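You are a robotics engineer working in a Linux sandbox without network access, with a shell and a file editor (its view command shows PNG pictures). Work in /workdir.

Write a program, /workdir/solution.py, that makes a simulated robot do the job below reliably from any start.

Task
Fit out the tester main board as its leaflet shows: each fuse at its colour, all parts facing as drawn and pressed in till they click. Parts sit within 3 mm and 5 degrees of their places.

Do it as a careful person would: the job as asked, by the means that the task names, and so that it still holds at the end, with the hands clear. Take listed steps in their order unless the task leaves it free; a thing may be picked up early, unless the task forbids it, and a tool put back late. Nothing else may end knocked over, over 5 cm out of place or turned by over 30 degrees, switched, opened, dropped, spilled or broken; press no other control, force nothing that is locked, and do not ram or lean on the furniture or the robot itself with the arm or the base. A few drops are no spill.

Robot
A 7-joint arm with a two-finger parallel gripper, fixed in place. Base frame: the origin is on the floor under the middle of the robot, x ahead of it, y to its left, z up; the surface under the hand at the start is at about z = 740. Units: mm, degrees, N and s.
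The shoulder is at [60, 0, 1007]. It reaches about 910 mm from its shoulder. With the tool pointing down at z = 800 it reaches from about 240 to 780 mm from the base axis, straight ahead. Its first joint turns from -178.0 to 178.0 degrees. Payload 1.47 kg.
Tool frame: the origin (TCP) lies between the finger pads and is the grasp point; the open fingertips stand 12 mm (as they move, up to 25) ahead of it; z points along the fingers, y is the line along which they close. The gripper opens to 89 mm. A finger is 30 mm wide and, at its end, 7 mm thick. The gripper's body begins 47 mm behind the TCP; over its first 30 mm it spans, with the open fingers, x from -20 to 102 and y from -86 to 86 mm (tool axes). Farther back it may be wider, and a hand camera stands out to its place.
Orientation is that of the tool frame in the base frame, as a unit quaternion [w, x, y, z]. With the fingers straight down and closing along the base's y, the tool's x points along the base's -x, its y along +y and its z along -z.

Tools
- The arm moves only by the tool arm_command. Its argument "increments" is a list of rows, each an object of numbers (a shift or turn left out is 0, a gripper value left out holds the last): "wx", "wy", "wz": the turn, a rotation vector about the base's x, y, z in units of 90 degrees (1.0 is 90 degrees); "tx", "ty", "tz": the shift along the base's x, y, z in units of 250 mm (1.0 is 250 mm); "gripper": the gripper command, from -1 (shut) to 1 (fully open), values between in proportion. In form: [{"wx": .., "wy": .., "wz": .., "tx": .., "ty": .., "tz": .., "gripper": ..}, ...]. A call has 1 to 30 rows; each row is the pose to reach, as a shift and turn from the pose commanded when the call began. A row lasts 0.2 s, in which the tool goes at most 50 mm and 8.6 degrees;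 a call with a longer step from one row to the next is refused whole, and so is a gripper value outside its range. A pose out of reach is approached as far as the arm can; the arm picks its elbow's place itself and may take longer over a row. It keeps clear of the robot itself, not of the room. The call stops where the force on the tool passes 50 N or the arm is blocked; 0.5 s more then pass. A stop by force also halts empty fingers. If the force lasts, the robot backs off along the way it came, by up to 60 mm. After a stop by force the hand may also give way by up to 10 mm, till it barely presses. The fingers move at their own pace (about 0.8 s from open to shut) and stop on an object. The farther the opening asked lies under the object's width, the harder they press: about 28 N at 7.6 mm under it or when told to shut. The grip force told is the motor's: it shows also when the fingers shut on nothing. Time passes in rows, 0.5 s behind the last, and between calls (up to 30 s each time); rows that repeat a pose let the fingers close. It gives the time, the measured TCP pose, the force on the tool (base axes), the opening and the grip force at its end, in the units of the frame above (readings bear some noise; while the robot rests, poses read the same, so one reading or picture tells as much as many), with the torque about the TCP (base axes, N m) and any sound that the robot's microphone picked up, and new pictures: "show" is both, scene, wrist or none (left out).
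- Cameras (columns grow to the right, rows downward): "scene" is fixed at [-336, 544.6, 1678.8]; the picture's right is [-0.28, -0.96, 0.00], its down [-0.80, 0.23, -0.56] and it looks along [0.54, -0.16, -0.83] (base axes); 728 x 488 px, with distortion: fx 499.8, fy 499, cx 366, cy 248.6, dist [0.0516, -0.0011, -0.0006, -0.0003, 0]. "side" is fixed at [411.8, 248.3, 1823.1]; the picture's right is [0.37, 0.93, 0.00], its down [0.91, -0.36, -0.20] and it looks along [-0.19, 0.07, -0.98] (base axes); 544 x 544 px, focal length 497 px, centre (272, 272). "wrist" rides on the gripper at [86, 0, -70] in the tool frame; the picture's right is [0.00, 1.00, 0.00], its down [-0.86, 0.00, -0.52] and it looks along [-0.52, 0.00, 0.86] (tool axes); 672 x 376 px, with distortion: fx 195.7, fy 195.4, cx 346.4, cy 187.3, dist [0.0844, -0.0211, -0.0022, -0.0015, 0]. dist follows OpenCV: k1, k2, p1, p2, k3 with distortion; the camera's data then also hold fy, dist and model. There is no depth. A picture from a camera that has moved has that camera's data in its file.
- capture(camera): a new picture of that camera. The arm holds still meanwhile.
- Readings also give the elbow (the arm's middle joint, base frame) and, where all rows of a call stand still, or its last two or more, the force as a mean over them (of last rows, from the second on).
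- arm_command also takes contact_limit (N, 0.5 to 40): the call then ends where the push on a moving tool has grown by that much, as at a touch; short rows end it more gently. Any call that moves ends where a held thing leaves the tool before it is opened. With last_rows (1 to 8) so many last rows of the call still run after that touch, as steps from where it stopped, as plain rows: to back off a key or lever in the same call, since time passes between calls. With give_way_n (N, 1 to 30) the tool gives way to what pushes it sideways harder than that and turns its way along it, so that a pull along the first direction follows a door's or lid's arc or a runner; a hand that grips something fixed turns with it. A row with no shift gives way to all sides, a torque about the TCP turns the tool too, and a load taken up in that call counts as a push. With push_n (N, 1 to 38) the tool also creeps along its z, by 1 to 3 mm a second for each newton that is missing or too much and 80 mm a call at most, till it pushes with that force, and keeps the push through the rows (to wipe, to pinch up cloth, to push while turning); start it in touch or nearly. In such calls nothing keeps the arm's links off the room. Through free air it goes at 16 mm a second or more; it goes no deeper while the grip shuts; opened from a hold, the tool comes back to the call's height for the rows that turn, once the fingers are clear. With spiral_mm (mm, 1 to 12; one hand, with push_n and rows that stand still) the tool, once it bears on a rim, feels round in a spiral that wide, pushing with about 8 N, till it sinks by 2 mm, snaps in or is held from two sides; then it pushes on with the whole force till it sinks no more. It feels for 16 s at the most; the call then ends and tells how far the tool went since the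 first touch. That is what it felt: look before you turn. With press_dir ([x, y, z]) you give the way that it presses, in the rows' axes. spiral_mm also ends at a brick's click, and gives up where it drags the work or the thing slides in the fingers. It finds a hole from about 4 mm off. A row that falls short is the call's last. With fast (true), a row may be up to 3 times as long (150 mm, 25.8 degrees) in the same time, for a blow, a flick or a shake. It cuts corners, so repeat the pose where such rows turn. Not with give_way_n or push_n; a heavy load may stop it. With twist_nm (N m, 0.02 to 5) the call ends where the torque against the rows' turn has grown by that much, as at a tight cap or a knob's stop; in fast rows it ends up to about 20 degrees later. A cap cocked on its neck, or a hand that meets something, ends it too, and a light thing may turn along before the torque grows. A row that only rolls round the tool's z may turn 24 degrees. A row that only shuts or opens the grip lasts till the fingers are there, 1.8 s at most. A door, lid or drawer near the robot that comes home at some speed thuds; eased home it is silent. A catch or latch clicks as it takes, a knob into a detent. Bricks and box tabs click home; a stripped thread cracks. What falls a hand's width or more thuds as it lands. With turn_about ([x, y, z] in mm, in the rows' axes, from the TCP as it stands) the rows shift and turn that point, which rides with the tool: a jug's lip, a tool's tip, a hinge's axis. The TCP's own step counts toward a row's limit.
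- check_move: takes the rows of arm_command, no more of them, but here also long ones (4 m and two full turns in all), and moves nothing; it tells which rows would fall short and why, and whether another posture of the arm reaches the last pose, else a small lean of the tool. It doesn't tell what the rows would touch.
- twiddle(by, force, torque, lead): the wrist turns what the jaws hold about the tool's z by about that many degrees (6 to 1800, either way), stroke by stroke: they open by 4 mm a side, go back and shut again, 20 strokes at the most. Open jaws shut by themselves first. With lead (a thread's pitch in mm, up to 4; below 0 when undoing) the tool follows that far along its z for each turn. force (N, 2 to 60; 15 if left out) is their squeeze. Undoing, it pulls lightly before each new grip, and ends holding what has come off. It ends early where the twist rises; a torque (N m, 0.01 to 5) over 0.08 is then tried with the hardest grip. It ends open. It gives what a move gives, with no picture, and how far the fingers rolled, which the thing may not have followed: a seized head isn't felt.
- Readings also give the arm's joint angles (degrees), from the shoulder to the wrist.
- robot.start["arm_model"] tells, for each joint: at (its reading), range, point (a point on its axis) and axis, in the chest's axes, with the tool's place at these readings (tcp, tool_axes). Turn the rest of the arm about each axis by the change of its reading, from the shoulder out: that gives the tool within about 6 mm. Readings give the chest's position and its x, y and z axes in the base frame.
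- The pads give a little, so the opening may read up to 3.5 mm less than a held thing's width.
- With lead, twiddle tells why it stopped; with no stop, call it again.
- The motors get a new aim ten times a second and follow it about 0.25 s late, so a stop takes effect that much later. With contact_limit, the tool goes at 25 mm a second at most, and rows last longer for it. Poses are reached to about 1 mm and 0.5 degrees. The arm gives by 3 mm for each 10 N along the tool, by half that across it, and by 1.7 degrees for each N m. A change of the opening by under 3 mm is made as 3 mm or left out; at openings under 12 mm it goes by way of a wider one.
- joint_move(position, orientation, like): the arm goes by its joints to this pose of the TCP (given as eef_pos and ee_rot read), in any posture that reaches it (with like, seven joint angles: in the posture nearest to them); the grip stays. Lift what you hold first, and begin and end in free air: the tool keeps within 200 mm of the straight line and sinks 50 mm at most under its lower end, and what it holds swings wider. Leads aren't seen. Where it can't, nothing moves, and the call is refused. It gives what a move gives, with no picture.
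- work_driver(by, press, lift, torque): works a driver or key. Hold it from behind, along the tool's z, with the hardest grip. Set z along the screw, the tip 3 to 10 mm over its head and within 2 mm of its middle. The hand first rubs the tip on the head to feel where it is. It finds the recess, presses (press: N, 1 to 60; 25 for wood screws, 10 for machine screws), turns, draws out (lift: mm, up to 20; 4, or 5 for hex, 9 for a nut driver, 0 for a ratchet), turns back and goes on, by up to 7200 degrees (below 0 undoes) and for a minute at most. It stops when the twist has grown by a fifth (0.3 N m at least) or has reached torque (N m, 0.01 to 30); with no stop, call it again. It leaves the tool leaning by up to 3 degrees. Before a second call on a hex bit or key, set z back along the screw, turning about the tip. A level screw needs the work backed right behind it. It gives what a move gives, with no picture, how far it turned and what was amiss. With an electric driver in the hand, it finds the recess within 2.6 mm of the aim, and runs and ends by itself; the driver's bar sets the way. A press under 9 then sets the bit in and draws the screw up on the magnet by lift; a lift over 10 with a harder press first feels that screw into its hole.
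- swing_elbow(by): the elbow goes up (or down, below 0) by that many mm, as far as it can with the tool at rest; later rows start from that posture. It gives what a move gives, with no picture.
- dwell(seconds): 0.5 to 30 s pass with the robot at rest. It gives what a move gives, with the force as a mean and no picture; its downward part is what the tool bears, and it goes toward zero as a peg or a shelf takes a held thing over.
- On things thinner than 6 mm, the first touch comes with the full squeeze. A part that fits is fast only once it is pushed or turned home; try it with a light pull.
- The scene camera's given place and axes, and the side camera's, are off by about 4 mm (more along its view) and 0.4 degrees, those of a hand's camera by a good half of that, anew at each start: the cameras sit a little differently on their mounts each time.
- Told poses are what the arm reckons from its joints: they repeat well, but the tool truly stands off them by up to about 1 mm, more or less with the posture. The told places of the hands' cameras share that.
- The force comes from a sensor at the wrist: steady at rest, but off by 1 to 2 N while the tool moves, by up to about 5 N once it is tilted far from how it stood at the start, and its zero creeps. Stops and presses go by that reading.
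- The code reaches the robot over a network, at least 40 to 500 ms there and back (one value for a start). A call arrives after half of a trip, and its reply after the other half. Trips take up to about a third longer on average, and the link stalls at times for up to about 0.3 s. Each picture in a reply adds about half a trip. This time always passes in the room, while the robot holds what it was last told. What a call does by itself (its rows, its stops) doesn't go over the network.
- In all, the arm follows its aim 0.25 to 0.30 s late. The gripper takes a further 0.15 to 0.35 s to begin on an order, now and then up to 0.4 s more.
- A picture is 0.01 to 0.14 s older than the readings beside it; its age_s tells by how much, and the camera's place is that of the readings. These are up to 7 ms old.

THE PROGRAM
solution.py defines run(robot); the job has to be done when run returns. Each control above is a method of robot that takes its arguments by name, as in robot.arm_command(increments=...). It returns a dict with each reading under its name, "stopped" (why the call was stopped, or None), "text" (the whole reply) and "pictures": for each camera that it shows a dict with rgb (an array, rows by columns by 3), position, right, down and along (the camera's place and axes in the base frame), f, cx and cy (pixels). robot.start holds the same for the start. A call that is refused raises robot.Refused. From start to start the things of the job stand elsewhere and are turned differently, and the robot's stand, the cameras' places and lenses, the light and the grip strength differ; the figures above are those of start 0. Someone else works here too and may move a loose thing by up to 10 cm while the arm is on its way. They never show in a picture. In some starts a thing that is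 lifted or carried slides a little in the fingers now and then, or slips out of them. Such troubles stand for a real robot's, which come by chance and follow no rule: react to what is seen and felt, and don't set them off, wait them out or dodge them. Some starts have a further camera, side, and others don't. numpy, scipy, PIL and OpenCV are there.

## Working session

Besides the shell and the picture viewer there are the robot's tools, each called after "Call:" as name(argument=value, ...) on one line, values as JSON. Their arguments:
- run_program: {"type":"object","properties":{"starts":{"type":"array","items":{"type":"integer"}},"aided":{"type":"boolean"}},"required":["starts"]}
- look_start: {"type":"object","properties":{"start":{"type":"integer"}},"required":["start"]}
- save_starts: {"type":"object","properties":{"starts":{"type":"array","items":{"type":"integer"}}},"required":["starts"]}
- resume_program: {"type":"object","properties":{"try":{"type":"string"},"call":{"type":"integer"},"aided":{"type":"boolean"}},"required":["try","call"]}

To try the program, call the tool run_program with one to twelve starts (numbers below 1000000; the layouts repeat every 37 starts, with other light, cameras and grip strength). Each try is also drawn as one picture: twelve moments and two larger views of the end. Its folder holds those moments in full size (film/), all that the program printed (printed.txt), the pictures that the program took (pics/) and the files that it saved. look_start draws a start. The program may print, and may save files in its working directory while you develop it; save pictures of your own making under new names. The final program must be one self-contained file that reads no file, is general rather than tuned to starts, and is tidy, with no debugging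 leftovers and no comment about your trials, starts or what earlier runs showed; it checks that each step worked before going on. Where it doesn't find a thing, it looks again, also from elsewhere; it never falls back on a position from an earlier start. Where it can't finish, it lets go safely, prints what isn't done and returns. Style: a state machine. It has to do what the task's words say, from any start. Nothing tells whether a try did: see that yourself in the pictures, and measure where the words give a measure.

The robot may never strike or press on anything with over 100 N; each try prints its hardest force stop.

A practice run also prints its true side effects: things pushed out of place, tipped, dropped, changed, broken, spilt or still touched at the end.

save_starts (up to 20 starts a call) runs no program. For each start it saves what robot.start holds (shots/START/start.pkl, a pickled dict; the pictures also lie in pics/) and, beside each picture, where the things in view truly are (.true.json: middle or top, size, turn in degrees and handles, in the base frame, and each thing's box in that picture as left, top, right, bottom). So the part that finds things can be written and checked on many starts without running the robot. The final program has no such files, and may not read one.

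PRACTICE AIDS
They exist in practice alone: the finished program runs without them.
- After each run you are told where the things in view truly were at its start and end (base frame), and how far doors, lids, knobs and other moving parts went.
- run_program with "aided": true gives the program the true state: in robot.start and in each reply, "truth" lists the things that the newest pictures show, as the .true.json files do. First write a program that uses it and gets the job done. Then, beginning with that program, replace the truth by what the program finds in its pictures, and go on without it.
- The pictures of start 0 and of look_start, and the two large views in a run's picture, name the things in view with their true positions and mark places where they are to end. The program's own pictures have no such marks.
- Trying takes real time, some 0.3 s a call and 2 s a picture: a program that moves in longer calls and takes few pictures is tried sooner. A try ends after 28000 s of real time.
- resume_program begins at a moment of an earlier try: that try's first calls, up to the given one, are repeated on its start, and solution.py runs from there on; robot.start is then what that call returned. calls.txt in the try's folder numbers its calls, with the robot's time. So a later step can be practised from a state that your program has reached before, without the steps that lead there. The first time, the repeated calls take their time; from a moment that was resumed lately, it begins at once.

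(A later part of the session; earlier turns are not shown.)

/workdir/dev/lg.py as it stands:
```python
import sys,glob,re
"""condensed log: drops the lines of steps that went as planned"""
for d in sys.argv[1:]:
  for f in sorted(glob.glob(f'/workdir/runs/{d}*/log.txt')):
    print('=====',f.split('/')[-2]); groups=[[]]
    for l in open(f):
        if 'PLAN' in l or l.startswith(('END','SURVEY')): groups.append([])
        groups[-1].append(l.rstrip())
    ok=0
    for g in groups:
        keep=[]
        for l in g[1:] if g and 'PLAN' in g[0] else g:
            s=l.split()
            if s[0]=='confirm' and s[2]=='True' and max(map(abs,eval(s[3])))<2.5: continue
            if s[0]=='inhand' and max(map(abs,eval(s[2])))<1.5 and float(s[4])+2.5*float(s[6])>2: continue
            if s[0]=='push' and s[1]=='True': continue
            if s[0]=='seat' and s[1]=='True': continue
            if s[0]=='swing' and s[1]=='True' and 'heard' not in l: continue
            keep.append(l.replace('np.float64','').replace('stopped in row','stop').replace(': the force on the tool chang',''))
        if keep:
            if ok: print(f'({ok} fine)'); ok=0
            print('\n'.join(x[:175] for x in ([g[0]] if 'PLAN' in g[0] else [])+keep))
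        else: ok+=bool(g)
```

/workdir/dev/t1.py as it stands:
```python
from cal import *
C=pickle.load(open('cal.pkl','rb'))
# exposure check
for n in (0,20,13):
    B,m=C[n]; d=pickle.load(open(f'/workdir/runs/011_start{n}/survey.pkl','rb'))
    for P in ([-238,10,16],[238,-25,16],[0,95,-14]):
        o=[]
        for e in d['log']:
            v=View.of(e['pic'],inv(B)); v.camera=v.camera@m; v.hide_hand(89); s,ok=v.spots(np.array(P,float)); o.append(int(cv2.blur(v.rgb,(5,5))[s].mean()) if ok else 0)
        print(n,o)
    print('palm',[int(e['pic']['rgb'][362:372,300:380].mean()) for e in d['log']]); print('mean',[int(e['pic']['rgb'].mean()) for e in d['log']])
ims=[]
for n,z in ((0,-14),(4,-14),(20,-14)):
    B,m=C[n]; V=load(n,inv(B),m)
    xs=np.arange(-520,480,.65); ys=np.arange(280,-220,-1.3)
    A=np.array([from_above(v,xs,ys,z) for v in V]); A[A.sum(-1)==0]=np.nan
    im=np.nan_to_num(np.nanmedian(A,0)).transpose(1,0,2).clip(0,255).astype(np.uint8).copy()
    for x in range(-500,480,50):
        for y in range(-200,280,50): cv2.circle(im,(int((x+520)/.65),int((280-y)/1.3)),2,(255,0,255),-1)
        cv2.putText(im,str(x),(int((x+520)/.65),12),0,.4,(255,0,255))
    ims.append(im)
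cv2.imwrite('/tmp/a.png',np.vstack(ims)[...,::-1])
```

```bash
cd /workdir; sed -i "s/            if s\[0\]=='seat' and s\[1\]=='True': continue/            if s[0]=='seat' and s[1]=='True' or s[0]=='refused' or s[0]=='SPIRAL' and '-s' not in sys.argv or s[:3]==['push','False','8'] and '-s' not in sys.argv: continue/; s/^for d in sys.argv\[1:\]:/for d in [a for a in sys.argv[1:] if a[0]!='-']:/; s/float(s\[4\])+2.5\*float(s\[6\])>2/float(s[4])+2.5*float(s[6])>1.2/" dev/lg.py; python3 dev/lg.py 028_start42 2>/dev/null | cut -c1-170 | sed -n '/1449s/,$p' | head -40;  python3 dev/lg.py 028_start47 028_start50 2>/dev/null | cut -c1-170 | head -80
```

```text
[1449s] PLAN yellow fuse [-65,-130,-11] up[0.0,1.0,0.1] x h7 +14 -34>52 s-5.2 IN 4 cpu0
  swing False [44,-1,18,147,9,12,82] [79,3,-2,142,128,-1,53] []
  swing False [27,7,30,137,-143,19,149] [80,-3,0,148,99,-3,85] []
  swing False [56,-6,11,150,38,9,83] [80,-3,0,148,99,-3,85] []
  swing False [72,-3,-11,147,58,26,27] [80,-3,0,148,99,-3,85] []
  swing False [72,-7,-11,148,50,28,34] [80,-3,0,148,99,-3,85] []
  swing False [72,-12,-13,147,42,32,42] [80,-3,0,148,99,-3,85] []
  swing False [66,-3,-5,147,57,28,27] [80,-3,0,148,99,-3,85] []
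  swing False [66,-7,-6,147,50,30,33] [80,-3,0,148,99,-3,85] []
  swing False [66,-11,-7,146,43,34,40] [80,-3,0,148,99,-3,85] []
(2 fine)
[1588s] PLAN terminal block [140,-130,0] up[0.0,0.0,1.0] x h16 +14 -8>-8 s4.1 IN -108 cpu1
  ease left 1.50 [1.1,0.1,1] F [-0.1,0,-0.2]
(5 fine)
[1848s] PLAN terminal block [232,119,-7] up[0.0,1.0,0.0] z h0 +0 15>15 s-9.3 DRAG park[273,153]up[0,1,0] cpu2 q 3.80 l 588
  EXAMINE [277,148,-8.4] [103, 104, 105] cpu1 dropped [('terminal block', [263.0, 149.0, -7.0], (2.0))]
    new terminal block [256,149,-6.8] [0,1,-0] q 4.16 l 696
(2 fine)
[1977s] PLAN controller [-297,-160,-5] up[0.0,0.0,1.0] y h8 +14 0>0 s0.7 IN 113 cpu1 q 2.90 l 1566
  slide [0,-2]
  inhand 111 [0.1,-0.2,0.1,0,0,0] c 0.34 e 0.34 a 1349 w 51.60 [1.2,0.2,1.5,1.5]
  push False 30 from [0.1,-0.3,4.2] to [0.6,-0.2,0.5,0.3,0.1,-0.2] 25s Fmax [-0.3,-4.5,33]
  PRESS False 32 from [0.1,0,8] to [-0.2,-0.3,5.9,0,0,0] 23s Fmax [-0.1,-4.4,33]
  EXAMINE [113,8.3,11] [112, 113, 114] cpu2 dropped []
    [-0.2,-2.2,4.8,-11,0.4,-0.3] controller [113,6.6,15.8] [-0,-0.2,1] q 3.99 l 2765
(1 fine)
END 2187.50 pictures 121 cpu 144.69 troubles 1
===== 028_start47
SURVEY 19 parts 17 cpu49 missing [] mount [0.5,3.9,-2.2,0.2,0,-0.4]
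(5 fine)
[375s] PLAN relay [-88,96,3] up[-0.3,-1.0,0.0] z h5 +14 24>8 s-3.9 park[-48,-130]up[0,-1,0] cpu2 q 2.80 l 40
  EXAMINE [-88,96,3.2] [30, 31, 32] cpu2 dropped []
    [0.2,0.1,0.4,0.8,-0.1,0.1] relay [-88,96,3.6] [-0.3,-1,0] q 2.94 l 84
[391s] PLAN relay [-88,96,4] up[-0.3,-1.0,0.0] z h5 +14 25>8 s-3.9 park[-48,-130]up[0,-1,0] cpu2 q 2.94 l 84
  ease left 9.24 [-0.1,0.3,9.2] F [0.4,0.2,0.9] stop 5
(1 fine)
[465s] PLAN load module [330,-125,2] up[1.0,0.0,-0.1] y h5 +14 56>-38 s-1.3 park[330,-125]up[0,0,1] cpu1
  confirm 37 True [1.4,0.4,3.1] q [2.6,2.6] a 389
(1 fine)
[564s] PLAN relay [-35,-130,-3] up[0.0,-1.0,-0.0] x h18 +14 53>-38 s0.9 IN -108 cpu1
  confirm 41 True [-0.3,3.3,-0.6] q [1.7,2.3] a 1031
[574s] PLAN relay [-35,-127,-3] up[0.0,-1.0,-0.0] x h18 +14 53>-38 s0.9 IN -108 cpu1
  confirm 42 False [0,0,0] q [2.2,1.9] a 1033
  EXAMINE [-35,-127,-3.2] [43, 44, 45] cpu3 dropped [('relay', [-35.0, -124.0, -2.0], (2.7))]
    [-0.1,0.2,-0,-0,0,-0.4] controller [-92,-134,-4.6] [0,-0,1] q 3.10 l 2353
    new relay [-34,-124,-0.2] [-1,0,-0] q 4.35 l 109
(4 fine)
[800s] PLAN relay [80,-130,-3] up[0.0,1.0,-0.0] x h16 +14 -38>52 s1.1 park[80,-130]up[0,0,1] cpu1
  ease left 7.09 [-0.3,0.1,7.1] F [0.3,0.7,1] stop 5
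[838s] PLAN relay [80,-130,7] up[0.0,0.0,1.0] x h18 +14 -8>-8 s4.6 IN -52 cpu1
  ease left 1.80 [-0.9,-0.3,1.5] F [0.1,0.7,-0.2]
[894s] PLAN relay [-267,133,-3] up[0.0,1.0,-0.0] SKEW x h16 +14 -23>-23 s-5.6 park[-24,-124]up[0,1,0] cpu3 q 4.31 l 173
  EXAMINE [-267,133,-3.2] [58, 59, 60] cpu3 dropped []
    [0,-0,-0,-0,0,0.3] relay [-267,133,-3.2] [0,1,-0] q 4.38 l 367
[911s] PLAN relay [-267,133,-3] up[0.0,1.0,-0.0] SKEW x h15 +14 -23>-23 s-5.7 park[-24,-124]up[0,1,0] cpu3 q 4.38 l 367
  EXAMINE [-35,-130,-3.2] [62, 63, 64] cpu3 dropped []
    [2.2,-0.6,0,0,0,-11.9] relay [-34,-128,-3.2] [-0,1,-0] q 4.55 l 872
    [0.4,0,-0,-0,-0,0.3] controller [-92,-134,-4.6] [-0,-0,1] q 3.42 l 2340
[1004s] PLAN relay [-34,-128,-3] up[-0.0,1.0,-0.0] x h17 +14 -30>60 s0.8 park[-35,-130]up[0,0,1] cpu1
  swing False [108,38,-15,99,-27,93,148] [86,11,2,128,-33,60,-43] []
[1047s] PLAN relay [-35,-130,7] up[0.0,0.0,1.0] x h18 +14 -8>-8 s4.6 IN 4 cpu1
  inhand 68 [0.9,0.3,8.3,0,6,0] c 2.61 e 0.58 a 1098 w 28.10 [2,2.1,3.9]
  replan relay [-34,-131,7] up[0.0,0.0,1.0] x h18 +14 -13>-13 s4.6 IN 4
(3 fine)
[1230s] PLAN green fuse [-35,-130,-11] up[0.0,-1.0,0.1] x h6 +14 -34>53 s-2.0 IN -108 cpu1
  swing False [82,12,1,135,-112,32,141] [86,19,2,117,-27,70,-32] []
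[1289s] PLAN yellow fuse [-131,-105,-10] up[-0.0,1.0,0.0] x h6 +14 50>-37 s-2.5 IN 4 cpu1 q 3.96 l 2974
  swing False [64,5,-3,141,-103,9,-65] [105,39,-4,91,-33,87,144] []
(2 fine)
[1422s] PLAN orange fuse [-155,-125,-11] up[0.0,-1.0,0.1] x h6 +14 42>-45 s-4.5 IN 60 cpu0
  swing False [52,3,5,143,-139,12,-33] [60,6,23,140,-137,10,141] []
(8 fine)
[1801s] PLAN terminal block [267,177,-7] up[-0.0,1.0,0.0] z h10 +14 -15>-15 s-6.1 park[170,-126]up[0,1,0] cpu3 q 4.30 l 553
  !! stop 2: the held thing left the tool; the commanded pose is now the measured one [] [271,172,78] w 0.00 F [0,1.1,0.3] [33,41,0,84,15,45,123]
  TROUBLE stopped while lifting [271,172,78] w 0.00 stop 2: the held thing left the tool; the commanded pose is now the measured one [33,41,0,84,15,45,123]
  EXAMINE [271,172,0] [101, 102, 103] cpu1 dropped []
    new terminal block [277,167,-6.8] [0,1,-0] q 4.22 l 695
(4 fine)
END 2086.80 pictures 116 cpu 168.31 troubles 1
===== 028_start50
SURVEY 19 parts 17 cpu39 missing [] mount [-1.6,1.3,-1,-0,-0.2,-0.1]
[56s] PLAN relay [-24,-5,20] up[-0.0,0.0,1.0] x h18 +14 0>0 s3.2 park[-345,-45]up[0,0,1] cpu3 q 3.83 l 38
  EXAMINE [-23.9,-5,20.5] [20, 21, 22] cpu3 dropped []
    [-0,0.3,0.2,-0,0,-0.2] relay [-23.9,-4.8,20.7] [-0,-0,1] q 3.88 l 40
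(6 fine)
[388s] PLAN load module [355,0,0] up[0.0,0.0,1.0] x h15 +14 8>8 s3.2 IN 60 cpu1
  !! stop 1: the held thing left the tool; the commanded pose is now the measured one [] [58,55,65] w 0.00 F [-0.3,-0.3,0] [-8,3,9,144,-2,26,3]
  ease left 15.55 [-1.5,0.7,15.5] F [-0.3,-0.3,0] stop 1: the held thing left the too
  TROUBLE something is in the way of the load module [58,55,65] w 0.00 stop 1: the held thing left the tool; the commanded pose is now the measured one [-8,3,9,144,-2,26,
  EXAMINE [58,55,0] [37, 38, 39] cpu1 dropped []
    new load module [67,58,21.9] [-0.5,-0,0.9] q 3.15 l 1205
(4 fine)
[632s] PLAN relay [-335,141,-3] up[0.0,1.0,-0.0] x h14 +14 -30>60 s0.0 park[-355,-20]up[0,0,1] cpu1 q 4.31 l 183
  EXAMINE [-335,141,-3.2] [48, 49, 50] cpu4 dropped []
    [0.1,0.2,0,-0,0,-0.1] relay [-335,141,-3.2] [-0,1,-0] q 4.36 l 383
(1 fine)
[688s] PLAN relay [-355,-20,7] up[0.0,0.0,1.0] x h18 +14 -8>-8 s4.6 IN 4 cpu1
  inhand 54 [-1.1,0.1,5,0,1.2,0] c 2.28 e 0.58 a 1089 w 28.10 [2.1,2.1,3.6]
  replan relay [-355,-18,7] up[0.0,0.0,1.0] x h18 +14 -9>-9 s4.6 IN 4
(1 fine)
[773s] PLAN relay [-345,-60,-3] up[0.0,1.0,-0.0] x h14 +14 -30>60 s0.3 park[-345,-60]up[0,0,1] cpu1
  inhand 59 [3.7,-0.2,11.5,-0,13.8,0] c 2.45 e 0.32 a 586 w 28.10 [0.6,0.5,2.1]
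  replan relay [-345,-60,-3] up[0.0,1.0,-0.0] x h14 +14 -44>46 s0.8 park[-280,130]up[0,0,1]
[808s] PLAN relay [-280,130,7] up[0.0,0.0,1.0] x h18 +14 -8>-8 s4.6 IN 60 cpu1
  confirm 61 True [1.6,3.3,2.2] q [3.3,4.5] a 1045
```

```bash
cd /workdir; python3 dev/lg.py 028_start39 2>/dev/null | grep -v "swing False" | cut -c1-170 | grep -n -i "controller\|SURVEY\|None" | head -40;  python3 dev/lg.py 028_start41 2>/dev/null | grep -v "swing False" | cut -c1-170 | head -90
```

```text
3:SURVEY 19 parts 17 cpu35 missing [] mount [0.1,-0.9,-3.3,-0.1,-0.1,-0.1]
40:[1720s] PLAN controller [-244,170,-5] up[0.0,-0.0,1.0] SKEW y h7 +4 -23>-23 s-10.8 park[-355,-125]up[0,0,1] cpu2 q 3.00 l 1452
44:  EXAMINE [-355,-125,-4.6] [104, 105, 106] cpu3 dropped [('controller', [-354.0, -125.0, -5.0], (-1.1))]
45:SURVEY 19 parts 16 cpu11 missing ['controller'] mount [0.1,-0.9,-3.3,-0.1,-0.1,-0.1]
47:SURVEY 19 parts 17 cpu4 missing [] mount [0.1,-0.9,-3.3,-0.1,-0.1,-0.1]
48:[1918s] PLAN controller [-256,183,-1] up[1.0,-0.0,-0.1] SKEW y h8 +14 -29>-29 s-10.5 park[-353,-126]up[1,0,0] cpu2
50:    [2.7,-0.3,1,-3.5,-2.4,-1.4] controller [-352,-125,-0.3] [1,-0,-0.2] q 2.26 l 471
51:[1968s] PLAN controller [-352,-125,0] up[1.0,-0.0,-0.2] y h5 +14 -33>68 s-5.7 park[160,-125]up[0,0,1] cpu0
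54:    [-2.6,-1.8,-1,3.5,2.4,-1.8] controller [-355,-127,-1.1] [1,0,-0.1] q 2.58 l 1204
55:[1988s] PLAN controller [-355,-127,-1] up[1.0,0.0,-0.1] y h6 +14 -29>68 s-4.6 park[160,-125]up[0,0,1] cpu1
58:    [0.4,-0.8,-0,-0,0,-0.7] controller [-155,-126,-1.1] [1,0,-0.1] q 2.71 l 1070
59:[2037s] PLAN controller [-155,-126,-1] up[1.0,0.0,-0.1] y h5 +14 -29>68 s-3.8 park[160,-125]up[0,0,1] cpu1
62:    [-0.1,0.2,0,0,-0,-0] controller [-155,-126,-1.1] [1,0,-0.1] q 2.71 l 1116
63:[2056s] PLAN controller [-155,-126,-1] up[1.0,0.0,-0.1] y h5 +14 -29>68 s-3.8 park[160,-125]up[0,0,1] cpu1
66:    [-0,0,0,0,-0,0.1] controller [-155,-126,-1.1] [1,0,-0.1] q 2.69 l 1171
67:[2078s] PLAN controller [-155,-126,-1] up[1.0,0.0,-0.1] y h5 +14 -29>68 s-3.8 park[160,-125]up[0,0,1] cpu1
70:    [0,-0,-0,-0,0,-0] controller [-155,-126,-1.1] [1,0,-0.1] q 2.71 l 1089
71:[2100s] PLAN controller [-155,-126,-1] up[1.0,0.0,-0.1] y h5 +14 -29>68 s-3.8 park[160,-125]up[0,0,1] cpu1
74:    [0,-0,0,0,-0,0] controller [-155,-126,-1.1] [1,0,-0.1] q 2.71 l 1157
75:[2121s] PLAN controller [-155,-126,-1] up[1.0,0.0,-0.1] y h5 +14 -29>68 s-3.8 park[160,-125]up[0,0,1] cpu1
78:    [0,-0,-0,-0,0,-0] controller [-155,-126,-1.1] [1,0,-0.1] q 2.71 l 1188
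79:SURVEY 19 parts 17 cpu3 missing [] mount [0.1,-0.9,-3.3,-0.1,-0.1,-0.1]
80:[2214s] PLAN controller [-155,-126,-1] up[1.0,0.0,-0.1] y h5 +14 -29>68 s-3.8 park[160,-125]up[0,0,1] cpu1
83:    [-0,0,0,0,-0,-0] controller [-155,-126,-1.1] [1,0,-0.1] q 2.73 l 1236
84:[2234s] PLAN controller [-155,-126,-1] up[1.0,0.0,-0.1] y h5 +14 -29>68 s-3.8 park[160,-125]up[0,0,1] cpu1
87:    [0,-0,0,0,-0,-0.1] controller [-155,-126,-1.1] [1,0,-0.1] q 2.71 l 1209
88:[2257s] PLAN controller [-155,-126,-1] up[1.0,0.0,-0.1] y h5 +14 -29>68 s-3.8 park[160,-125]up[0,0,1] cpu1
91:    [-0,-0.1,0,0,-0,0] controller [-155,-126,-1.1] [1,0,-0.1] q 2.72 l 1207
92:[2278s] PLAN controller [-155,-126,-1] up[1.0,0.0,-0.1] y h5 +14 -29>68 s-3.8 park[160,-125]up[0,0,1] cpu1
95:    [0.1,0.1,-0,-0,0,-0] controller [-155,-126,-1.1] [1,0,-0.1] q 2.75 l 1103
96:[2300s] PLAN controller [-155,-126,-1] up[1.0,0.0,-0.1] y h5 +14 -29>68 s-3.8 park[160,-125]up[0,0,1] cpu1
99:    [-0.1,-0.1,0,0,-0,0] controller [-155,-126,-1.1] [1,0,-0.1] q 2.71 l 1117
100:[2322s] PLAN controller [-155,-126,-1] up[1.0,0.0,-0.1] y h5 +14 -29>68 s-3.8 park[160,-125]up[0,0,1] cpu1
103:    [0,0,0,0,-0,0.1] controller [-155,-126,-1.1] [1,0,-0.1] q 2.70 l 1112
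104:SURVEY 19 parts 17 cpu3 missing [] mount [0.1,-0.9,-3.3,-0.1,-0.1,-0.1]
105:[2420s] PLAN controller [-155,-126,-1] up[1.0,0.0,-0.1] y h5 +14 -29>68 s-3.8 park[160,-125]up[0,0,1] cpu1
108:    [-0,-0,-0,-0,0,-0.1] controller [-155,-126,-1.1] [1,0,-0.1] q 2.71 l 1127
109:[2441s] PLAN controller [-155,-126,-1] up[1.0,0.0,-0.1] y h5 +14 -29>68 s-3.8 park[160,-125]up[0,0,1] cpu1
112:    [0,-0,-0,-0,0,-0.1] controller [-155,-126,-1.1] [1,0,-0.1] q 2.71 l 1125
113:[2463s] PLAN controller [-155,-126,-1] up[1.0,0.0,-0.1] y h5 +14 -29>68 s-3.8 park[160,-125]up[0,0,1] cpu1
===== 028_start41
SURVEY 19 parts 17 cpu28 missing [] mount [0.5,-0.9,0.2,-0.1,-0.2,0.2]
[53s] PLAN relay [-21,34,20] up[-0.0,0.0,1.0] x h18 +14 -8>-8 s3.4 park[160,-125]up[0,0,1] cpu3 q 3.87 l 40
  EXAMINE [-21.4,34,20.2] [20, 21, 22] cpu3 dropped []
    [0.3,0.1,0.6,-0,0,-0] relay [-21.1,34,20.8] [-0,0,1] q 3.82 l 44
(3 fine)
[170s] PLAN load module [351,117,0] up[-0.0,-0.0,1.0] x h15 +14 7>8 s3.7 IN -52 cpu2 q 2.22 l 1181
  TROUBLE the fingers missed the load module [346,115,24] w 0.00  [32,41,-3,92,-4,42,45]
  EXAMINE [346,115,0] [28, 29, 30] cpu4 dropped [('load module', [352.0, 115.0, 1.0], (-2.2))]
    new load module [351,62,0] [-0,-0,1] q 2.66 l 1159
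(2 fine)
[298s] PLAN load module [171,-63,0] up[0.0,-0.0,-1.0] x h6 +14 -30>59 s-2.6 park[93,-130]up[0,1,0] cpu1 q 3.33 l 342
  ease left 2.32 [0.4,-0,2.3] F [-0.6,-0.4,1.3] stop 5
[331s] PLAN load module [100,-130,-2] up[0.0,1.0,-0.0] x h7 +14 -31>60 s-1.6 park[100,-130]up[0,0,1] cpu1
  !! stop 2: the held thing left the tool; the commanded pose is now the measured one [] [116,-131,80] w 0.00 F [0.9,-0.1,-0.5] [51,-2,-13,146,43,48,51]
  TROUBLE stopped while lifting [116,-131,80] w 0.00 stop 2: the held thing left the tool; the commanded pose is now the measured one [51,-2,-13,146,43,48,51]
  EXAMINE [116,-131,0] [38, 39, 40] cpu4 dropped []
    [-0.2,-0.2,0,-0,-0,0.9] relay [160,-125,6.8] [-0,0,1] q 4.38 l 375
    new load module [40,-139,0] [-0,0,-1] q 3.52 l 661
[361s] PLAN load module [40,-139,0] up[-0.0,0.0,-1.0] x h6 +14 -38>45 s-2.2 park[357,60]up[0,-1,0] cpu1
  slide [2,6]
(6 fine)
[673s] PLAN relay [-351,79,-3] up[-0.0,1.0,-0.0] SKEW x h19 +14 -22>-22 s-6.0 park[149,-119]up[0,1,0] cpu7 q 4.17 l 392
  EXAMINE [160,-125,-3.2] [56, 57, 58] cpu2 dropped []
    [-2.1,0.5,-0,-0,0,-4.1] relay [157,-125,-3.2] [0,1,-0] q 4.32 l 899
[720s] PLAN relay [157,-125,-3] up[0.0,1.0,-0.0] x h16 +14 -38>52 s0.9 park[160,-125]up[0,0,1] cpu1
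  ease left 6.70 [-0,-0.2,6.7] F [-1.3,0,0.2] stop 5
(2 fine)
[810s] PLAN relay [-298,156,-3] up[-0.0,1.0,-0.0] SKEW x h18 +14 -22>-22 s-7.0 park[171,-119]up[0,1,0] cpu4 q 4.15 l 330
  ease left 6.20 [-0.1,0.2,6.2] F [-0.2,0.1,0] stop 5
  EXAMINE [75,-130,-3.2] [64, 65, 66] cpu2 dropped []
    [-0.2,5.6,0,-0,0,-21] relay [72,-128,-3.2] [0,1,-0] q 4.24 l 784
(2 fine)
[941s] PLAN orange fuse [-289,-54,2] up[0.0,0.4,0.9] x h9 +14 -6>15 s2.5 IN 60 cpu2 q 2.74 l 901
  confirm 71 True [2.1,-2.6,0.3] q [2.5,3.6] a 267
[946s] PLAN orange fuse [-287,-57,2] up[0.0,0.4,0.9] x h9 +14 -6>15 s2.5 IN 60 cpu2 q 2.74 l 901
  inhand 73 [-4.4,0.6,-0.1,0,35,0] c 2.44 e 0.26 a 782 w 29.10 [2.2,2.1,3.6]
  replan orange fuse [-287,-57,2] up[0.0,0.4,0.9] x h9 +14 -41>-20 s1.6 IN 60
  push False 30 from [-0.1,1,5.3] to [0,0.4,-3.1,-0.2,0.4,-0.2] 6s Fmax [-0.2,-0,0.4]
  PRESS False 32 from [-0.8,0.1,7.9] to [0,0.5,-4.8,0,0,0] 8s Fmax [-0,0,0]
  EXAMINE [60,-20,19.1] [75, 76, 77] cpu1 dropped [('orange fuse', [59.0, -25.0, 24.0], (-0.2))]
    new orange fuse [62,-41,8.4] [0,0.9,0.5] q 3.83 l 2715
(3 fine)
[1144s] PLAN yellow fuse [-153,61,-10] up[0.0,-1.0,-0.0] x h8 +14 -0>3 s-2.5 park[164,-123]up[0,-1,0] cpu1 q 3.91 l 2754
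  TROUBLE the yellow fuse did not come up [-164,56,29.1] w 29.10 stop 3ed by as much as was asked; the commanded pos [74,45,2,83,-2,52,-71]
  ease left 25.70 [0.1,-0.2,25.7] F [0.2,0.1,-1.3] stop 2
  EXAMINE [-152,61,-9.8] [85, 86, 87] cpu0 dropped []
    [-6.7,-1.3,-1,-1.2,3.2,6.1] yellow fuse [-159,59,-10.5] [0,-1,0.1] q 3.66 l 3218
  EXAMINE [164,-123,-10.8] [88, 89, 90] cpu2 dropped []
[1199s] PLAN orange fuse [75,-130,-11] up[0.0,1.0,0.1] x h7 +14 49>-37 s-3.4 IN 60 cpu1
(1 fine)
[1313s] PLAN yellow fuse [-159,59,-11] up[0.0,-1.0,0.1] x h8 +14 -4>-4 s-3.7 park[160,-129]up[0,-1,0] cpu0
  slide [-2,0]
(3 fine)
[1466s] PLAN terminal block [21,-157,-7] up[0.0,1.0,-0.0] x h15 +14 0>0 s-2.3 park[-160,-122]up[0,1,0] cpu2 q 4.30 l 725
  confirm 103 True [-3.7,-3.6,-0.9] q [2.2,4.5] a 866
(5 fine)
[1643s] PLAN terminal block [183,19,-7] up[0.0,1.0,-0.0] x h11 +14 0>0 s-3.5 park[175,-108]up[0,1,0] cpu1 q 4.10 l 664
  slide [-2,0]
  inhand 115 [-2.3,0.5,1.3,-0,1.2,0] c 2.57 e 0.67 a 820 w 31.40 [3.8,3.2,4.6]
  replan terminal block [184,19,-7] up[0.0,1.0,-0.0] x h11 +14 -1>-1 s-0.5 park[174,-105]up[0,1,0]
(2 fine)
[1748s] PLAN controller [-184,-32,-5] up[0.0,0.0,-1.0] y h6 +14 0>-0 s-5.2 park[-155,-125]up[0,0,-1] cpu1 q 3.14 l 80
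  EXAMINE [-184,-32,-4.6] [121, 122, 123] cpu2 dropped []
    [0.6,0.3,0.3,-2,5,0.7] controller [-183,-32,-4.3] [0.1,-0,-1] q 3.52 l 157
[1760s] PLAN controller [-183,-32,-4] up[0.1,-0.0,-1.0] y h7 +14 -3>-8 s-5.4 park[-155,-125]up[0,0,-1] cpu1 q 3.52 l 157
  WIDTH 53.80 51.40
  ease left 5.87 [0.4,-1.2,5.7] F [0.1,-0.6,-0.1] stop 5
  EXAMINE [-155,-125,-4.5] [125, 126, 127] cpu1 dropped []
    [0.5,1,-0.1,0.3,-0,-0.1] controller [-154,-124,-4.6] [-0,0,-1] q 3.52 l 426
[1804s] PLAN controller [-154,-124,-5] up[-0.0,0.0,-1.0] y h5 +14 -37>46 s-4.4 park[162,-124]up[-1,0,0] cpu1
  WIDTH 54.10 50.80
  EXAMINE [160,-125,-4.5] [129, 130, 131] cpu1 dropped []
    [-1.3,2.8,-0.1,0.3,-0,-0.5] controller [159,-122,-4.6] [-0,0,-1] q 3.49 l 707
[1842s] PLAN controller [159,-122,-5] up[-0.0,0.0,-1.0] y h5 +14 -37>46 s-3.1 park[162,-124]up[-1,0,0] cpu0
  WIDTH 54.10 50.80
  EXAMINE [160,-125,-4.5] [133, 134, 135] cpu2 dropped []
    [1.7,0.3,-0.1,-0.2,0.3,1.5] controller [162,-125,-4.6] [-0,0,-1] q 3.64 l 365
[1881s] PLAN controller [162,-125,-5] up[-0.0,0.0,-1.0] y h5 +14 -37>46 s-2.6 park[162,-124]up[-1,0,0] cpu0
  WIDTH 54.10 50.80
  EXAMINE [160,-125,-4.5] [137, 138, 139] cpu2 dropped []
    [0.6,0.1,-0.1,-0.1,0.3,-0.8] controller [161,-125,-4.6] [-0,0,-1] q 3.47 l 381
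[1920s] PLAN controller [161,-125,-5] up[-0.0,0.0,-1.0] y h5 +14 -37>46 s-2.3 park[162,-124]up[-1,0,0] cpu1
  WIDTH 54.10 50.80
  EXAMINE [90,-130,-4.5] [141, 142, 143] cpu2 dropped []
    [2.1,0.1,-0.1,-0.2,-0.3,-0.6] controller [92,-130,-4.6] [0,0,-1] q 3.37 l 342
[1965s] PLAN controller [92,-130,-5] up[0.0,0.0,-1.0] y h5 +14 -38>46 s-2.7 park[162,-124]up[-1,0,0] cpu1
  WIDTH 54.10 50.80
  EXAMINE [160,-125,-4.5] [145, 146, 147] cpu2 dropped []
    [1.1,0.2,-0.1,-0.2,0.3,1] controller [161,-125,-4.6] [0,-0,-1] q 3.52 l 421
```

```bash
cd /workdir; python3 dev/lg.py 028_start39 2>/dev/null | cut -c1-170 | sed -n '/^\[1720s/,/^\[2078s/p' | head -50;  python3 dev/lg.py 028_start39 2>/dev/null | grep -v "swing False" | cut -c1-170 | head -39
```

```text
[1720s] PLAN controller [-244,170,-5] up[0.0,-0.0,1.0] SKEW y h7 +4 -23>-23 s-10.8 park[-355,-125]up[0,0,1] cpu2 q 3.00 l 1452
  !! stop 5: the held thing left the tool; the commanded pose is now the measured one [] [-257,157,39] w 0.00 F [0.5,0.7,0.9] [78,61,-1,56,-24,60,-93]
  !! stop 3: the held thing left the tool; the commanded pose is now the measured one [] [-251,159,51] w 0.00 F [0.6,0.7,0.2] [77,59,-1,57,-24,60,-94]
  LIFT 8.60 [5,0,-5,-0,0,5,-0,-5]
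  EXAMINE [-355,-125,-4.6] [104, 105, 106] cpu3 dropped [('controller', [-354.0, -125.0, -5.0], (-1.1))]
SURVEY 19 parts 16 cpu11 missing ['controller'] mount [0.1,-0.9,-3.3,-0.1,-0.1,-0.1]
(1 fine)
SURVEY 19 parts 17 cpu4 missing [] mount [0.1,-0.9,-3.3,-0.1,-0.1,-0.1]
[1918s] PLAN controller [-256,183,-1] up[1.0,-0.0,-0.1] SKEW y h8 +14 -29>-29 s-10.5 park[-353,-126]up[1,0,0] cpu2
  EXAMINE [-355,-125,-1.1] [146, 147, 148] cpu2 dropped []
    [2.7,-0.3,1,-3.5,-2.4,-1.4] controller [-352,-125,-0.3] [1,-0,-0.2] q 2.26 l 471
[1968s] PLAN controller [-352,-125,0] up[1.0,-0.0,-0.2] y h5 +14 -33>68 s-5.7 park[160,-125]up[0,0,1] cpu0
  confirm 149 False [0,0,-0] q [1.1,1.4] a 1317
  EXAMINE [-352,-125,-0.3] [150, 151, 152] cpu3 dropped []
    [-2.6,-1.8,-1,3.5,2.4,-1.8] controller [-355,-127,-1.1] [1,0,-0.1] q 2.58 l 1204
[1988s] PLAN controller [-355,-127,-1] up[1.0,0.0,-0.1] y h6 +14 -29>68 s-4.6 park[160,-125]up[0,0,1] cpu1
  WIDTH 54.70 51.40
  EXAMINE [-155,-125,-1.1] [154, 155, 156] cpu1 dropped []
    [0.4,-0.8,-0,-0,0,-0.7] controller [-155,-126,-1.1] [1,0,-0.1] q 2.71 l 1070
[2037s] PLAN controller [-155,-126,-1] up[1.0,0.0,-0.1] y h5 +14 -29>68 s-3.8 park[160,-125]up[0,0,1] cpu1
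  confirm 157 False [0,0,0] q [1.5,1.5] a 1348
  EXAMINE [-155,-126,-1.1] [158, 159, 160] cpu1 dropped []
    [-0.1,0.2,0,0,-0,-0] controller [-155,-126,-1.1] [1,0,-0.1] q 2.71 l 1116
[2056s] PLAN controller [-155,-126,-1] up[1.0,0.0,-0.1] y h5 +14 -29>68 s-3.8 park[160,-125]up[0,0,1] cpu1
  confirm 161 False [0,0,0] q [1.5,1.6] a 1348
  EXAMINE [-155,-126,-1.1] [162, 163, 164] cpu2 dropped []
    [-0,0,0,0,-0,0.1] controller [-155,-126,-1.1] [1,0,-0.1] q 2.69 l 1171
[2078s] PLAN controller [-155,-126,-1] up[1.0,0.0,-0.1] y h5 +14 -29>68 s-3.8 park[160,-125]up[0,0,1] cpu1
===== 028_start39
(1 fine)
SURVEY 19 parts 17 cpu35 missing [] mount [0.1,-0.9,-3.3,-0.1,-0.1,-0.1]
(5 fine)
[283s] PLAN load module [170,-125,2] up[-1.0,0.0,-0.1] y h8 +14 -41>53 s-2.2 park[170,-125]up[0,0,1] cpu1
  ease left 5.71 [0.7,1.2,5.5] F [1,-0.2,-2.1] stop 5
(1 fine)
[385s] PLAN relay [-69,-108,0] up[1.0,-0.0,-0.0] y h10 +14 -38>53 s-0.4 IN 60 cpu2 q 4.24 l 129
  EXAMINE [-69,-108,-0.2] [32, 33, 34] cpu5 dropped []
    [0,-0.1,-0,-0,-0,0.1] relay [-69,-109,-0.2] [1,-0,-0] q 4.47 l 207
    [-0.1,-0.2,-0,-0,-0,0.1] relay [-90,-135,-3.2] [0,1,-0] q 4.41 l 455
[401s] PLAN relay [-69,-109,0] up[1.0,-0.0,-0.0] y h10 +14 -38>53 s-0.4 IN 60 cpu1 q 4.47 l 207
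  slide [0,2]
  push False 30 from [3.2,-2.7,3.3] to [5.4,-0.9,-4.6,2.6,1,-1.5] 15s Fmax [1,-0.9,28.9]
  PRESS True 32 from [-0.8,-0.2,8.1] to [-4.7,2.9,1.7,0,0,0] 11s Fmax [-3.2,0,10.5]
(4 fine)
[687s] PLAN relay [-176,31,-3] up[-0.0,1.0,-0.0] x h12 +14 -15>-15 s-4.5 park[-131,-124]up[0,1,0] cpu0 q 4.37 l 443
  slide [2,0]
(10 fine)
[1146s] PLAN yellow fuse [-170,-21,-9] up[0.0,1.0,0.0] z h0 +0 0>0 s-8.3 DRAG park[-154,-92]up[0,1,0] cpu1 q 4.07 l 3152
  EXAMINE [-163,-56,-10] [68, 69, 70] cpu2 dropped []
    [-2.8,5,-0,-1.9,0.8,0.6] yellow fuse [-165,-51,-9.9] [-0,1,0] q 4.23 l 3522
[1178s] PLAN yellow fuse [-165,-51,-10] up[-0.0,1.0,0.0] z h6 +8 3>3 s-8.3 park[-81,-128]up[0,1,0] cpu2
  ease left 2.21 [-0.3,0.7,2.1] F [0.2,0.1,1.3] stop 5
  WIDTH 21.60 33.90
  EXAMINE [-85,-130,-10.5] [72, 73, 74] cpu1 dropped []
    [6.8,3.6,-0,0,0,-0.8] yellow fuse [-78,-126,-10.5] [-0,1,0.1] q 4.10 l 3557
[1221s] PLAN yellow fuse [-78,-126,-11] up[-0.0,1.0,0.1] x h7 +14 49>-37 s-2.4 IN 4 cpu0
[1261s] PLAN yellow fuse [170,-125,-11] up[0.0,1.0,0.1] x h8 +14 57>-30 s-3.2 IN 4 cpu0
  ease left 3.65 [0.8,-2.3,-2.7] F [0.7,1.8,0.1] stop 3
(7 fine)
[1573s] PLAN terminal block [385,0,-7] up[0.0,1.0,-0.0] x h14 +14 -8>-8 s-2.8 park[340,-126]up[0,1,0] cpu1 q 4.55 l 745
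  TROUBLE stopped on the way [369,-52,80] w 0.00 the held thing left the tool; the commanded pose is now the measured one [10,25,-0,105,1,55,9]
  EXAMINE [369,-52,0] [94, 95, 96] cpu2 dropped []
    new terminal block [367,-18.4,-6.8] [0,1,-0] q 4.56 l 813
(1 fine)
[1636s] PLAN terminal block [340,-120,-7] up[0.0,1.0,0.0] x h10 +14 -30>60 s-1.1 park[-30,-130]up[0,0,1] cpu1
  ease left 7.76 [-0.4,-0,7.7] F [1.3,1.5,0.6] stop 5
(1 fine)
```

```bash
cd /workdir; python3 dev/lg.py 028_start43 2>/dev/null | grep -v "swing False" | cut -c1-165 | head -75; echo; python3 dev/lg.py 028_start48 2>/dev/null | grep -v "swing False" | cut -c1-165 | head -24
```

```text
===== 028_start43
SURVEY 19 parts 17 cpu41 missing [] mount [0.7,0.8,-2,-0.3,0.1,-0.1]
[55s] PLAN terminal block [-80,50,10] up[0.0,-0.8,0.5] x h13 +14 -35>23 s1.1 park[280,140]up[0,0,1] cpu2 q 3.46 l 191
  EXAMINE [-80,50,9.8] [20, 21, 22] cpu2 dropped []
    [-0,-0,0.2,-0.2,0.6,0.1] terminal block [-80,50,10] [0,-0.8,0.5] q 3.54 l 222
(1 fine)
[138s] PLAN terminal block [82,3,14] up[0.0,-0.0,1.0] y h18 +14 0>0 s2.8 park[20,-130]up[0,0,1] cpu1 q 3.56 l 327
  confirm 25 False [0,0,0] q [2.2,2.2] a 550
  EXAMINE [82,3,13.6] [26, 27, 28] cpu3 dropped []
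    [-0,-0,0.1,0,0,-0.3] terminal block [82,3,13.7] [0,0,1] q 3.68 l 507
(1 fine)
[188s] PLAN load module [-22,6,15] up[-0.0,0.0,1.0] x h13 +14 0>0 s3.2 IN -108 cpu1 q 3.89 l 1172
  TROUBLE the load module did not come up [-19.9,3.1,44] w 31.10 stop 2ed by as much as was asked; the commanded pos [21,22,1,118,-0,39,6]
  !! stop 3: the force on the tool passed its limit at 50 N (the readings are from after the st [] [-19.4,0.7,49] w 30.80 F [-1.1,1.3,-1] [21,22,1,118,-1,41,6]
  TROUBLE stopped while lifting [-19.4,0.7,49] w 30.80 stop 3: the force on the tool passed its limit at 50 N (the readings are from af [21,22,1,118,-1,41,6]
  ease left 62.59 [0.2,-0,63] F [0.8,-0.6,-0.3] stop 1
  EXAMINE [-19.4,0.7,0] [32, 33, 34] cpu2 dropped []
    new load module [-20.7,6.9,15.5] [-0,0,1] q 3.65 l 1297
  EXAMINE [-21.5,5.2,8.1] [35, 36, 37] cpu1 dropped []
    [-0.1,0.1,0.2,0,-0,-0.2] load module [-20.8,7,15.7] [-0,0,1] q 3.68 l 1481
  EXAMINE [-108,58,8.5] [38, 39, 40] cpu2 dropped []
    [0,-0,0.1,0.1,-0,0.2] relay [-153,36,7] [0,0.8,-0.6] q 4.29 l 523
[252s] PLAN load module [-21,7,16] up[-0.0,0.0,1.0] y h10 +14 0>0 s2.2 IN -108 cpu3
  TROUBLE the load module did not come up [-21.4,6.9,42] w 22.00 stop 2ed by as much as was asked; the commanded pos [25,23,-3,117,2,40,90]
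  !! stop 3: the force on the tool passed its limit at 50 N (the readings are from after the st [] [-23,9.8,51] w 14.00 F [1,-0.2,6.9] [25,22,-4,116,1,41,90]
  TROUBLE stopped while lifting [-23,9.8,51] w 14.00 stop 3: the force on the tool passed its limit at 50 N (the readings are from af [25,22,-4,116,1,41,90]
  ease left 65.27 [0,0,65] F [0.1,-0.1,0.2] stop 1
  EXAMINE [-23,9.8,0] [42, 43, 44] cpu2 dropped []
    new load module [-21,6.4,15.8] [-0,0,1] q 3.76 l 1209
  EXAMINE [-20.8,7.1,8.7] [45, 46, 47] cpu1 dropped []
    [0.2,0.8,-0.2,2.7,-0.3,-0.6] load module [-20.8,6.9,15.6] [-0,-0,1] q 3.70 l 1003
  EXAMINE [-108,58,8.5] [48, 49, 50] cpu2 dropped []
    [0,-0,-0,-0.1,-0,-0] relay [-153,36,6.9] [0,0.8,-0.6] q 4.31 l 542
SURVEY 19 parts 17 cpu16 missing [] mount [0.7,0.8,-2,-0.3,0.1,-0.1]
[381s] PLAN load module [-21,7,16] up[-0.0,-0.0,1.0] x h12 +14 -20>-23 s2.0 IN -108 cpu1
  TROUBLE the load module did not come up [-23.1,10.8,46] w 30.10 stop 3ed by as much as was asked; the commanded pos [22,37,1,91,-2,72,2]
  !! stop 3: the force on the tool passed its limit at 50 N (the readings are from after the st [] [-21.6,7.4,55] w 30.10 F [-1.8,-0.7,3.1] [21,36,1,92,-1,73,1]
  TROUBLE stopped while lifting [-21.6,7.4,55] w 30.10 stop 3: the force on the tool passed its limit at 50 N (the readings are from af [21,36,1,92,-1,73,1]
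  ease left 69.04 [0.1,0.1,69] F [-0.8,1,0] stop 1
  EXAMINE [-21.6,7.4,0] [71, 72, 73] cpu1 dropped []
    new load module [-20.9,6.9,15.9] [-0,0,1] q 3.52 l 1058
  EXAMINE [-20.7,7.1,8.6] [74, 75, 76] cpu1 dropped []
    [0.1,-0.1,0.1,0,-0,0.9] load module [-20.8,6.8,16] [-0,0,1] q 3.68 l 1396
  EXAMINE [-108,58,8.5] [77, 78, 79] cpu2 dropped []
    [0,-0.1,0.1,0.1,0.2,-0.1] relay [-153,36,6.8] [-0,0.8,-0.6] q 4.38 l 442
[460s] PLAN load module [-21,7,16] up[-0.0,0.0,1.0] y h10 +14 -8>-8 s1.9 IN -108 cpu2
  TROUBLE the load module did not come up [-24.5,6.2,43] w 22.30 stop 2ed by as much as was asked; the commanded pos [22,24,2,116,-13,42,-77]
  !! stop 3: the held thing left the tool; the commanded pose is now the measured one [] [-24.1,5.9,88] w 0.00 F [-0.1,-0.4,0.1] [22,19,3,115,-12,48,-78]
  TROUBLE stopped while lifting [-24.1,5.9,88] w 0.00 stop 3: the held thing left the tool; the commanded pose is now the measured one [22,19,3,115,-12,48,-78]
  EXAMINE [-24.1,5.9,0] [81, 82, 83] cpu1 dropped []
    new load module [-20.7,6.5,16.1] [-0,0,1] q 3.62 l 1038
  EXAMINE [-108,58,8.5] [84, 85, 86] cpu3 dropped []
    [-0.1,0.1,0.3,-0,0.4,-0.2] relay [-153,36,7.2] [-0,0.8,-0.6] q 4.36 l 525
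SURVEY 19 parts 17 cpu20 missing [] mount [0.7,0.8,-2,-0.3,0.1,-0.1]
[575s] PLAN load module [-21,7,16] up[-0.0,0.0,1.0] x h13 +14 8>8 s1.6 IN -108 cpu1
  TROUBLE the load module did not come up [-20.2,5.7,44] w 30.10 stop 2ed by as much as was asked; the commanded pos [-11,33,37,108,-23,55,-164]
  !! stop 3: the force on the tool passed its limit at 50 N (the readings are from after the st [] [-19,1.6,54] w 30.10 F [1.7,2.1,-2.8] [-12,31,38,108,-22,57,-164]
  TROUBLE stopped while lifting [-19,1.6,54] w 30.10 stop 3: the force on the tool passed its limit at 50 N (the readings are from af [-12,31,38,108,-22,57,-164]
  ease left 68.12 [-0,-0.1,68] F [-0.1,0.8,0.4] stop 1
  EXAMINE [-19,1.6,0] [107, 108, 109] cpu1 dropped []
    new load module [-21,6.9,16.4] [-0,0,1] q 3.99 l 1294
  EXAMINE [-20.9,6.7,9.1] [110, 111, 112] cpu1 dropped []
    [-0,-0.2,0.1,0,-0,0.1] load module [-21,6.8,16.6] [-0,0,1] q 3.77 l 1520
  EXAMINE [-108,58,8.5] [113, 114, 115] cpu3 dropped []
    [-0,0,-0,0.1,0.1,-0.1] relay [-153,36,6.8] [-0,0.8,-0.6] q 4.21 l 354
[661s] PLAN load module [-21,7,17] up[-0.0,0.0,1.0] x h13 +14 22>22 s1.3 IN -52 cpu2
  LIFT 7.10 [-0,-5,0,5,-5,-0,5,0]
(5 fine)
[976s] PLAN relay [160,-125,7] up[0.0,0.0,1.0] x h18 +14 -8>-8 s4.3 IN -108 cpu1
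  push False 30 from [0.2,0.7,3.8] to [0.5,3.2,-5.2,0.2,0.3,1.8] 20s Fmax [0.8,-0.8,27.7]
  PRESS True 32 from [0.1,0.2,7.9] to [-0.6,-3.2,0.5,0,0,0] 16s Fmax [1.5,-6.3,23.4]
(9 fine)
[1426s] PLAN orange fuse [-333,-121,-11] up[0.0,1.0,0.1] x h9 +14 -4>-4 s-1.4 park[-88,-126]up[0,1,0] cpu2 q 4.12 l 2759
  slide [-2,0]
(1 fine)

===== 028_start48
SURVEY 19 parts 17 cpu41 missing [] mount [-1.7,-0.1,-2.6,0,-0,0.2]
[50s] PLAN relay [-88,54,21] up[0.0,0.0,1.0] x h18 +14 8>8 s3.3 park[160,-125]up[0,0,1] cpu3 q 3.36 l 30
  EXAMINE [-88,54,21.4] [20, 21, 22] cpu2 dropped []
    [-0.1,0,0.2,-0,0,0.6] relay [-88,54,21.5] [0,0,1] q 3.70 l 43
[88s] PLAN relay [-88,54,22] up[0.0,0.0,1.0] x h18 +14 8>8 s3.3 park[160,-125]up[0,0,1] cpu2 q 3.70 l 43
  TROUBLE the relay did not come up [-88,51,52] w 28.30 stop 2ed by as much as was asked; the commanded pos [77,36,-2,97,-5,42,37]
  !! stop 3: the held thing left the tool; the commanded pose is now the measured one [] [-88,50,98] w 0.00 F [-0.2,0,-0.6] [77,31,-2,95,-4,48,38]
  TROUBLE stopped while lifting [-88,50,98] w 0.00 stop 3: the held thing left the tool; the commanded pose is now the measured one [77,31,-2,95,-4,48,38]
  EXAMINE [-88,50,0] [24, 25, 26] cpu1 dropped []
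    new relay [-88,55,21.8] [-0,0,1] q 3.24 l 35
  EXAMINE [160,-125,-5.9] [27, 28, 29] cpu2 dropped []
(1 fine)
[194s] PLAN relay [-88,55,22] up[-0.0,0.0,1.0] y h18 +14 -7>-8 s2.6 park[160,-125]up[0,0,1] cpu1
  TROUBLE the relay did not come up [-92,54,56] w 22.10 stop 2ed by as much as was asked; the commanded pos [73,43,4,81,-10,61,-51]
  !! stop 3: the held thing left the tool; the commanded pose is now the measured one [] [-92,53,102] w 0.00 F [0.4,-1,-0.5] [73,40,4,79,-10,66,-52]
  TROUBLE stopped while lifting [-92,53,102] w 0.00 stop 3: the held thing left the tool; the commanded pose is now the measured one [73,40,4,79,-10,66,-52]
  EXAMINE [-92,53,0] [33, 34, 35] cpu1 dropped []
    new relay [-88,55,22.1] [0,0,1] q 3.83 l 30
  EXAMINE [160,-125,-5.9] [36, 37, 38] cpu2 dropped []
[235s] PLAN relay [-88,55,22] up[0.0,0.0,1.0] x h15 +14 0>0 s2.4 park[160,-125]up[0,0,1] cpu1
  TROUBLE the relay did not come up [-88,54,58] w 27.90 stop 2ed by as much as was asked; the commanded pos [68,40,8,87,-6,54,-146]
  !! stop 3: the force on the tool passed its limit at 50 N (the readings are from after the st [] [-88,52,63] w 27.90 F [0.8,3.8,-3.3] [67,39,8,87,-6,55,-146]
  TROUBLE stopped while lifting [-88,52,63] w 27.90 stop 3: the force on the tool passed its limit at 50 N (the readings are from af [67,39,8,87,-6,55,-146]
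```

```bash
cd /workdir; cat dev/call.py; grep -n "confirm" runs/028_start48/log.txt | head -2; python3 dev/call.py 028_start48 23; grep -n "confirm" runs/028_start43/log.txt | head -6;  cat /tmp/t1.py | head -60; grep -n confirm runs/027_start7/log.txt | head -3
```

```text
import sys,glob
d=glob.glob(f'/workdir/runs/{sys.argv[1]}')[0]; c=[l.split()[0] for l in open(d+'/calls.txt') if 'capture' in l]
print([(n,c[int(n)-1]) for n in sys.argv[2:]])
6:  confirm 23 True [-0.1,-0,-0.8] q [3.8,3.8] a 934
14:  confirm 30 True [0.8,0.3,0.3] q [3,3] a 725
[('23', '49')]
6:  confirm 23 True [-0.7,0.1,0.3] q [3.9,3.9] a 453
9:  confirm 25 False [0,0,0] q [2.2,2.2] a 550
13:  confirm 29 True [0.3,-0.2,0.8] q [2.2,2.3] a 550
16:  confirm 31 True [0.3,-0.7,-0.2] q [3.7,2.9] a 783
28:  confirm 41 True [-0,0.1,0.4] q [4.5,4.5] a 689
41:  confirm 70 True [0.1,-0.1,0.5] q [3.8,3.7] a 861
def _tr(robot,a,P):
    r=robot.capture(camera="wrist"); c=(a.bench@P)[:3,3]
    tt=r["truth"]; tt=tt["things"] if isinstance(tt,dict) else tt; ts=[t for t in tt if "fuse" in t["name"]]
    t=min(ts,key=lambda t:norm(np.array(t["centre"])[:2]-c[:2]))
    return str([v for k,v in t.items() if k not in("box","size","name","handles")]).replace(".0","").replace(" ","")
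def run(robot):
    import os
    name="022_"+os.getcwd().split("_")[-1]; n=int([l for l in open(f"/workdir/runs/{name}/log.txt") if "confirm" in l][-1].split()[1])
    j=_restore(robot,name,n); a=j.arm; p=j.part; rel=a.relief(j.scene.bodies())
    j.scene.confirm(p,a.look()); P=p.pose
    R=np.diag([-1.,1,-1])
    opts=[P@pose(about(Z,y)@R,(0,0,0.5+finger_tip(29))) for y in (90,-90)]
    g=min(opts,key=lambda T:angle_between(T,a.tool)); 
    a.line(lifted(g,25)); a.grip(42); a.ease_to(lifted(g,-1),4)
    side=g[:3,1]*np.sign(g[:3,1]@(j.scene.foams[0][1]-P)[:3,3])
    for k in range(12):
        a.grip(0); w=a.width; t0=_tr(robot,a,P)
        pivot=P[:3,3]+21.5*side; axis=np.cross(Z,side)
        for ang in (6,12,18):
            T=lifted(pose(about(axis,ang),pivot)@pose(p=-pivot)@g,-4)
            if a.line(T,5): break
        print(k,w,t0,end=" | "); _sh(_tr(robot,a,P),a,T)
        if a.width<20: break
        a.grip(42); a.line(lifted(g,1.5),5); a.line(lifted(g,-1.5),5); side=-side
4:  confirm 20 True [0.1,0.4,-0.1] q [3.7,3.7] a 747
8:  confirm 22 True [0.1,0.1,0.5] q [4.2,4.2] a 531
23:  confirm 26 True [0.2,0.2,1.2] q [4.1,4.2] a 529
```

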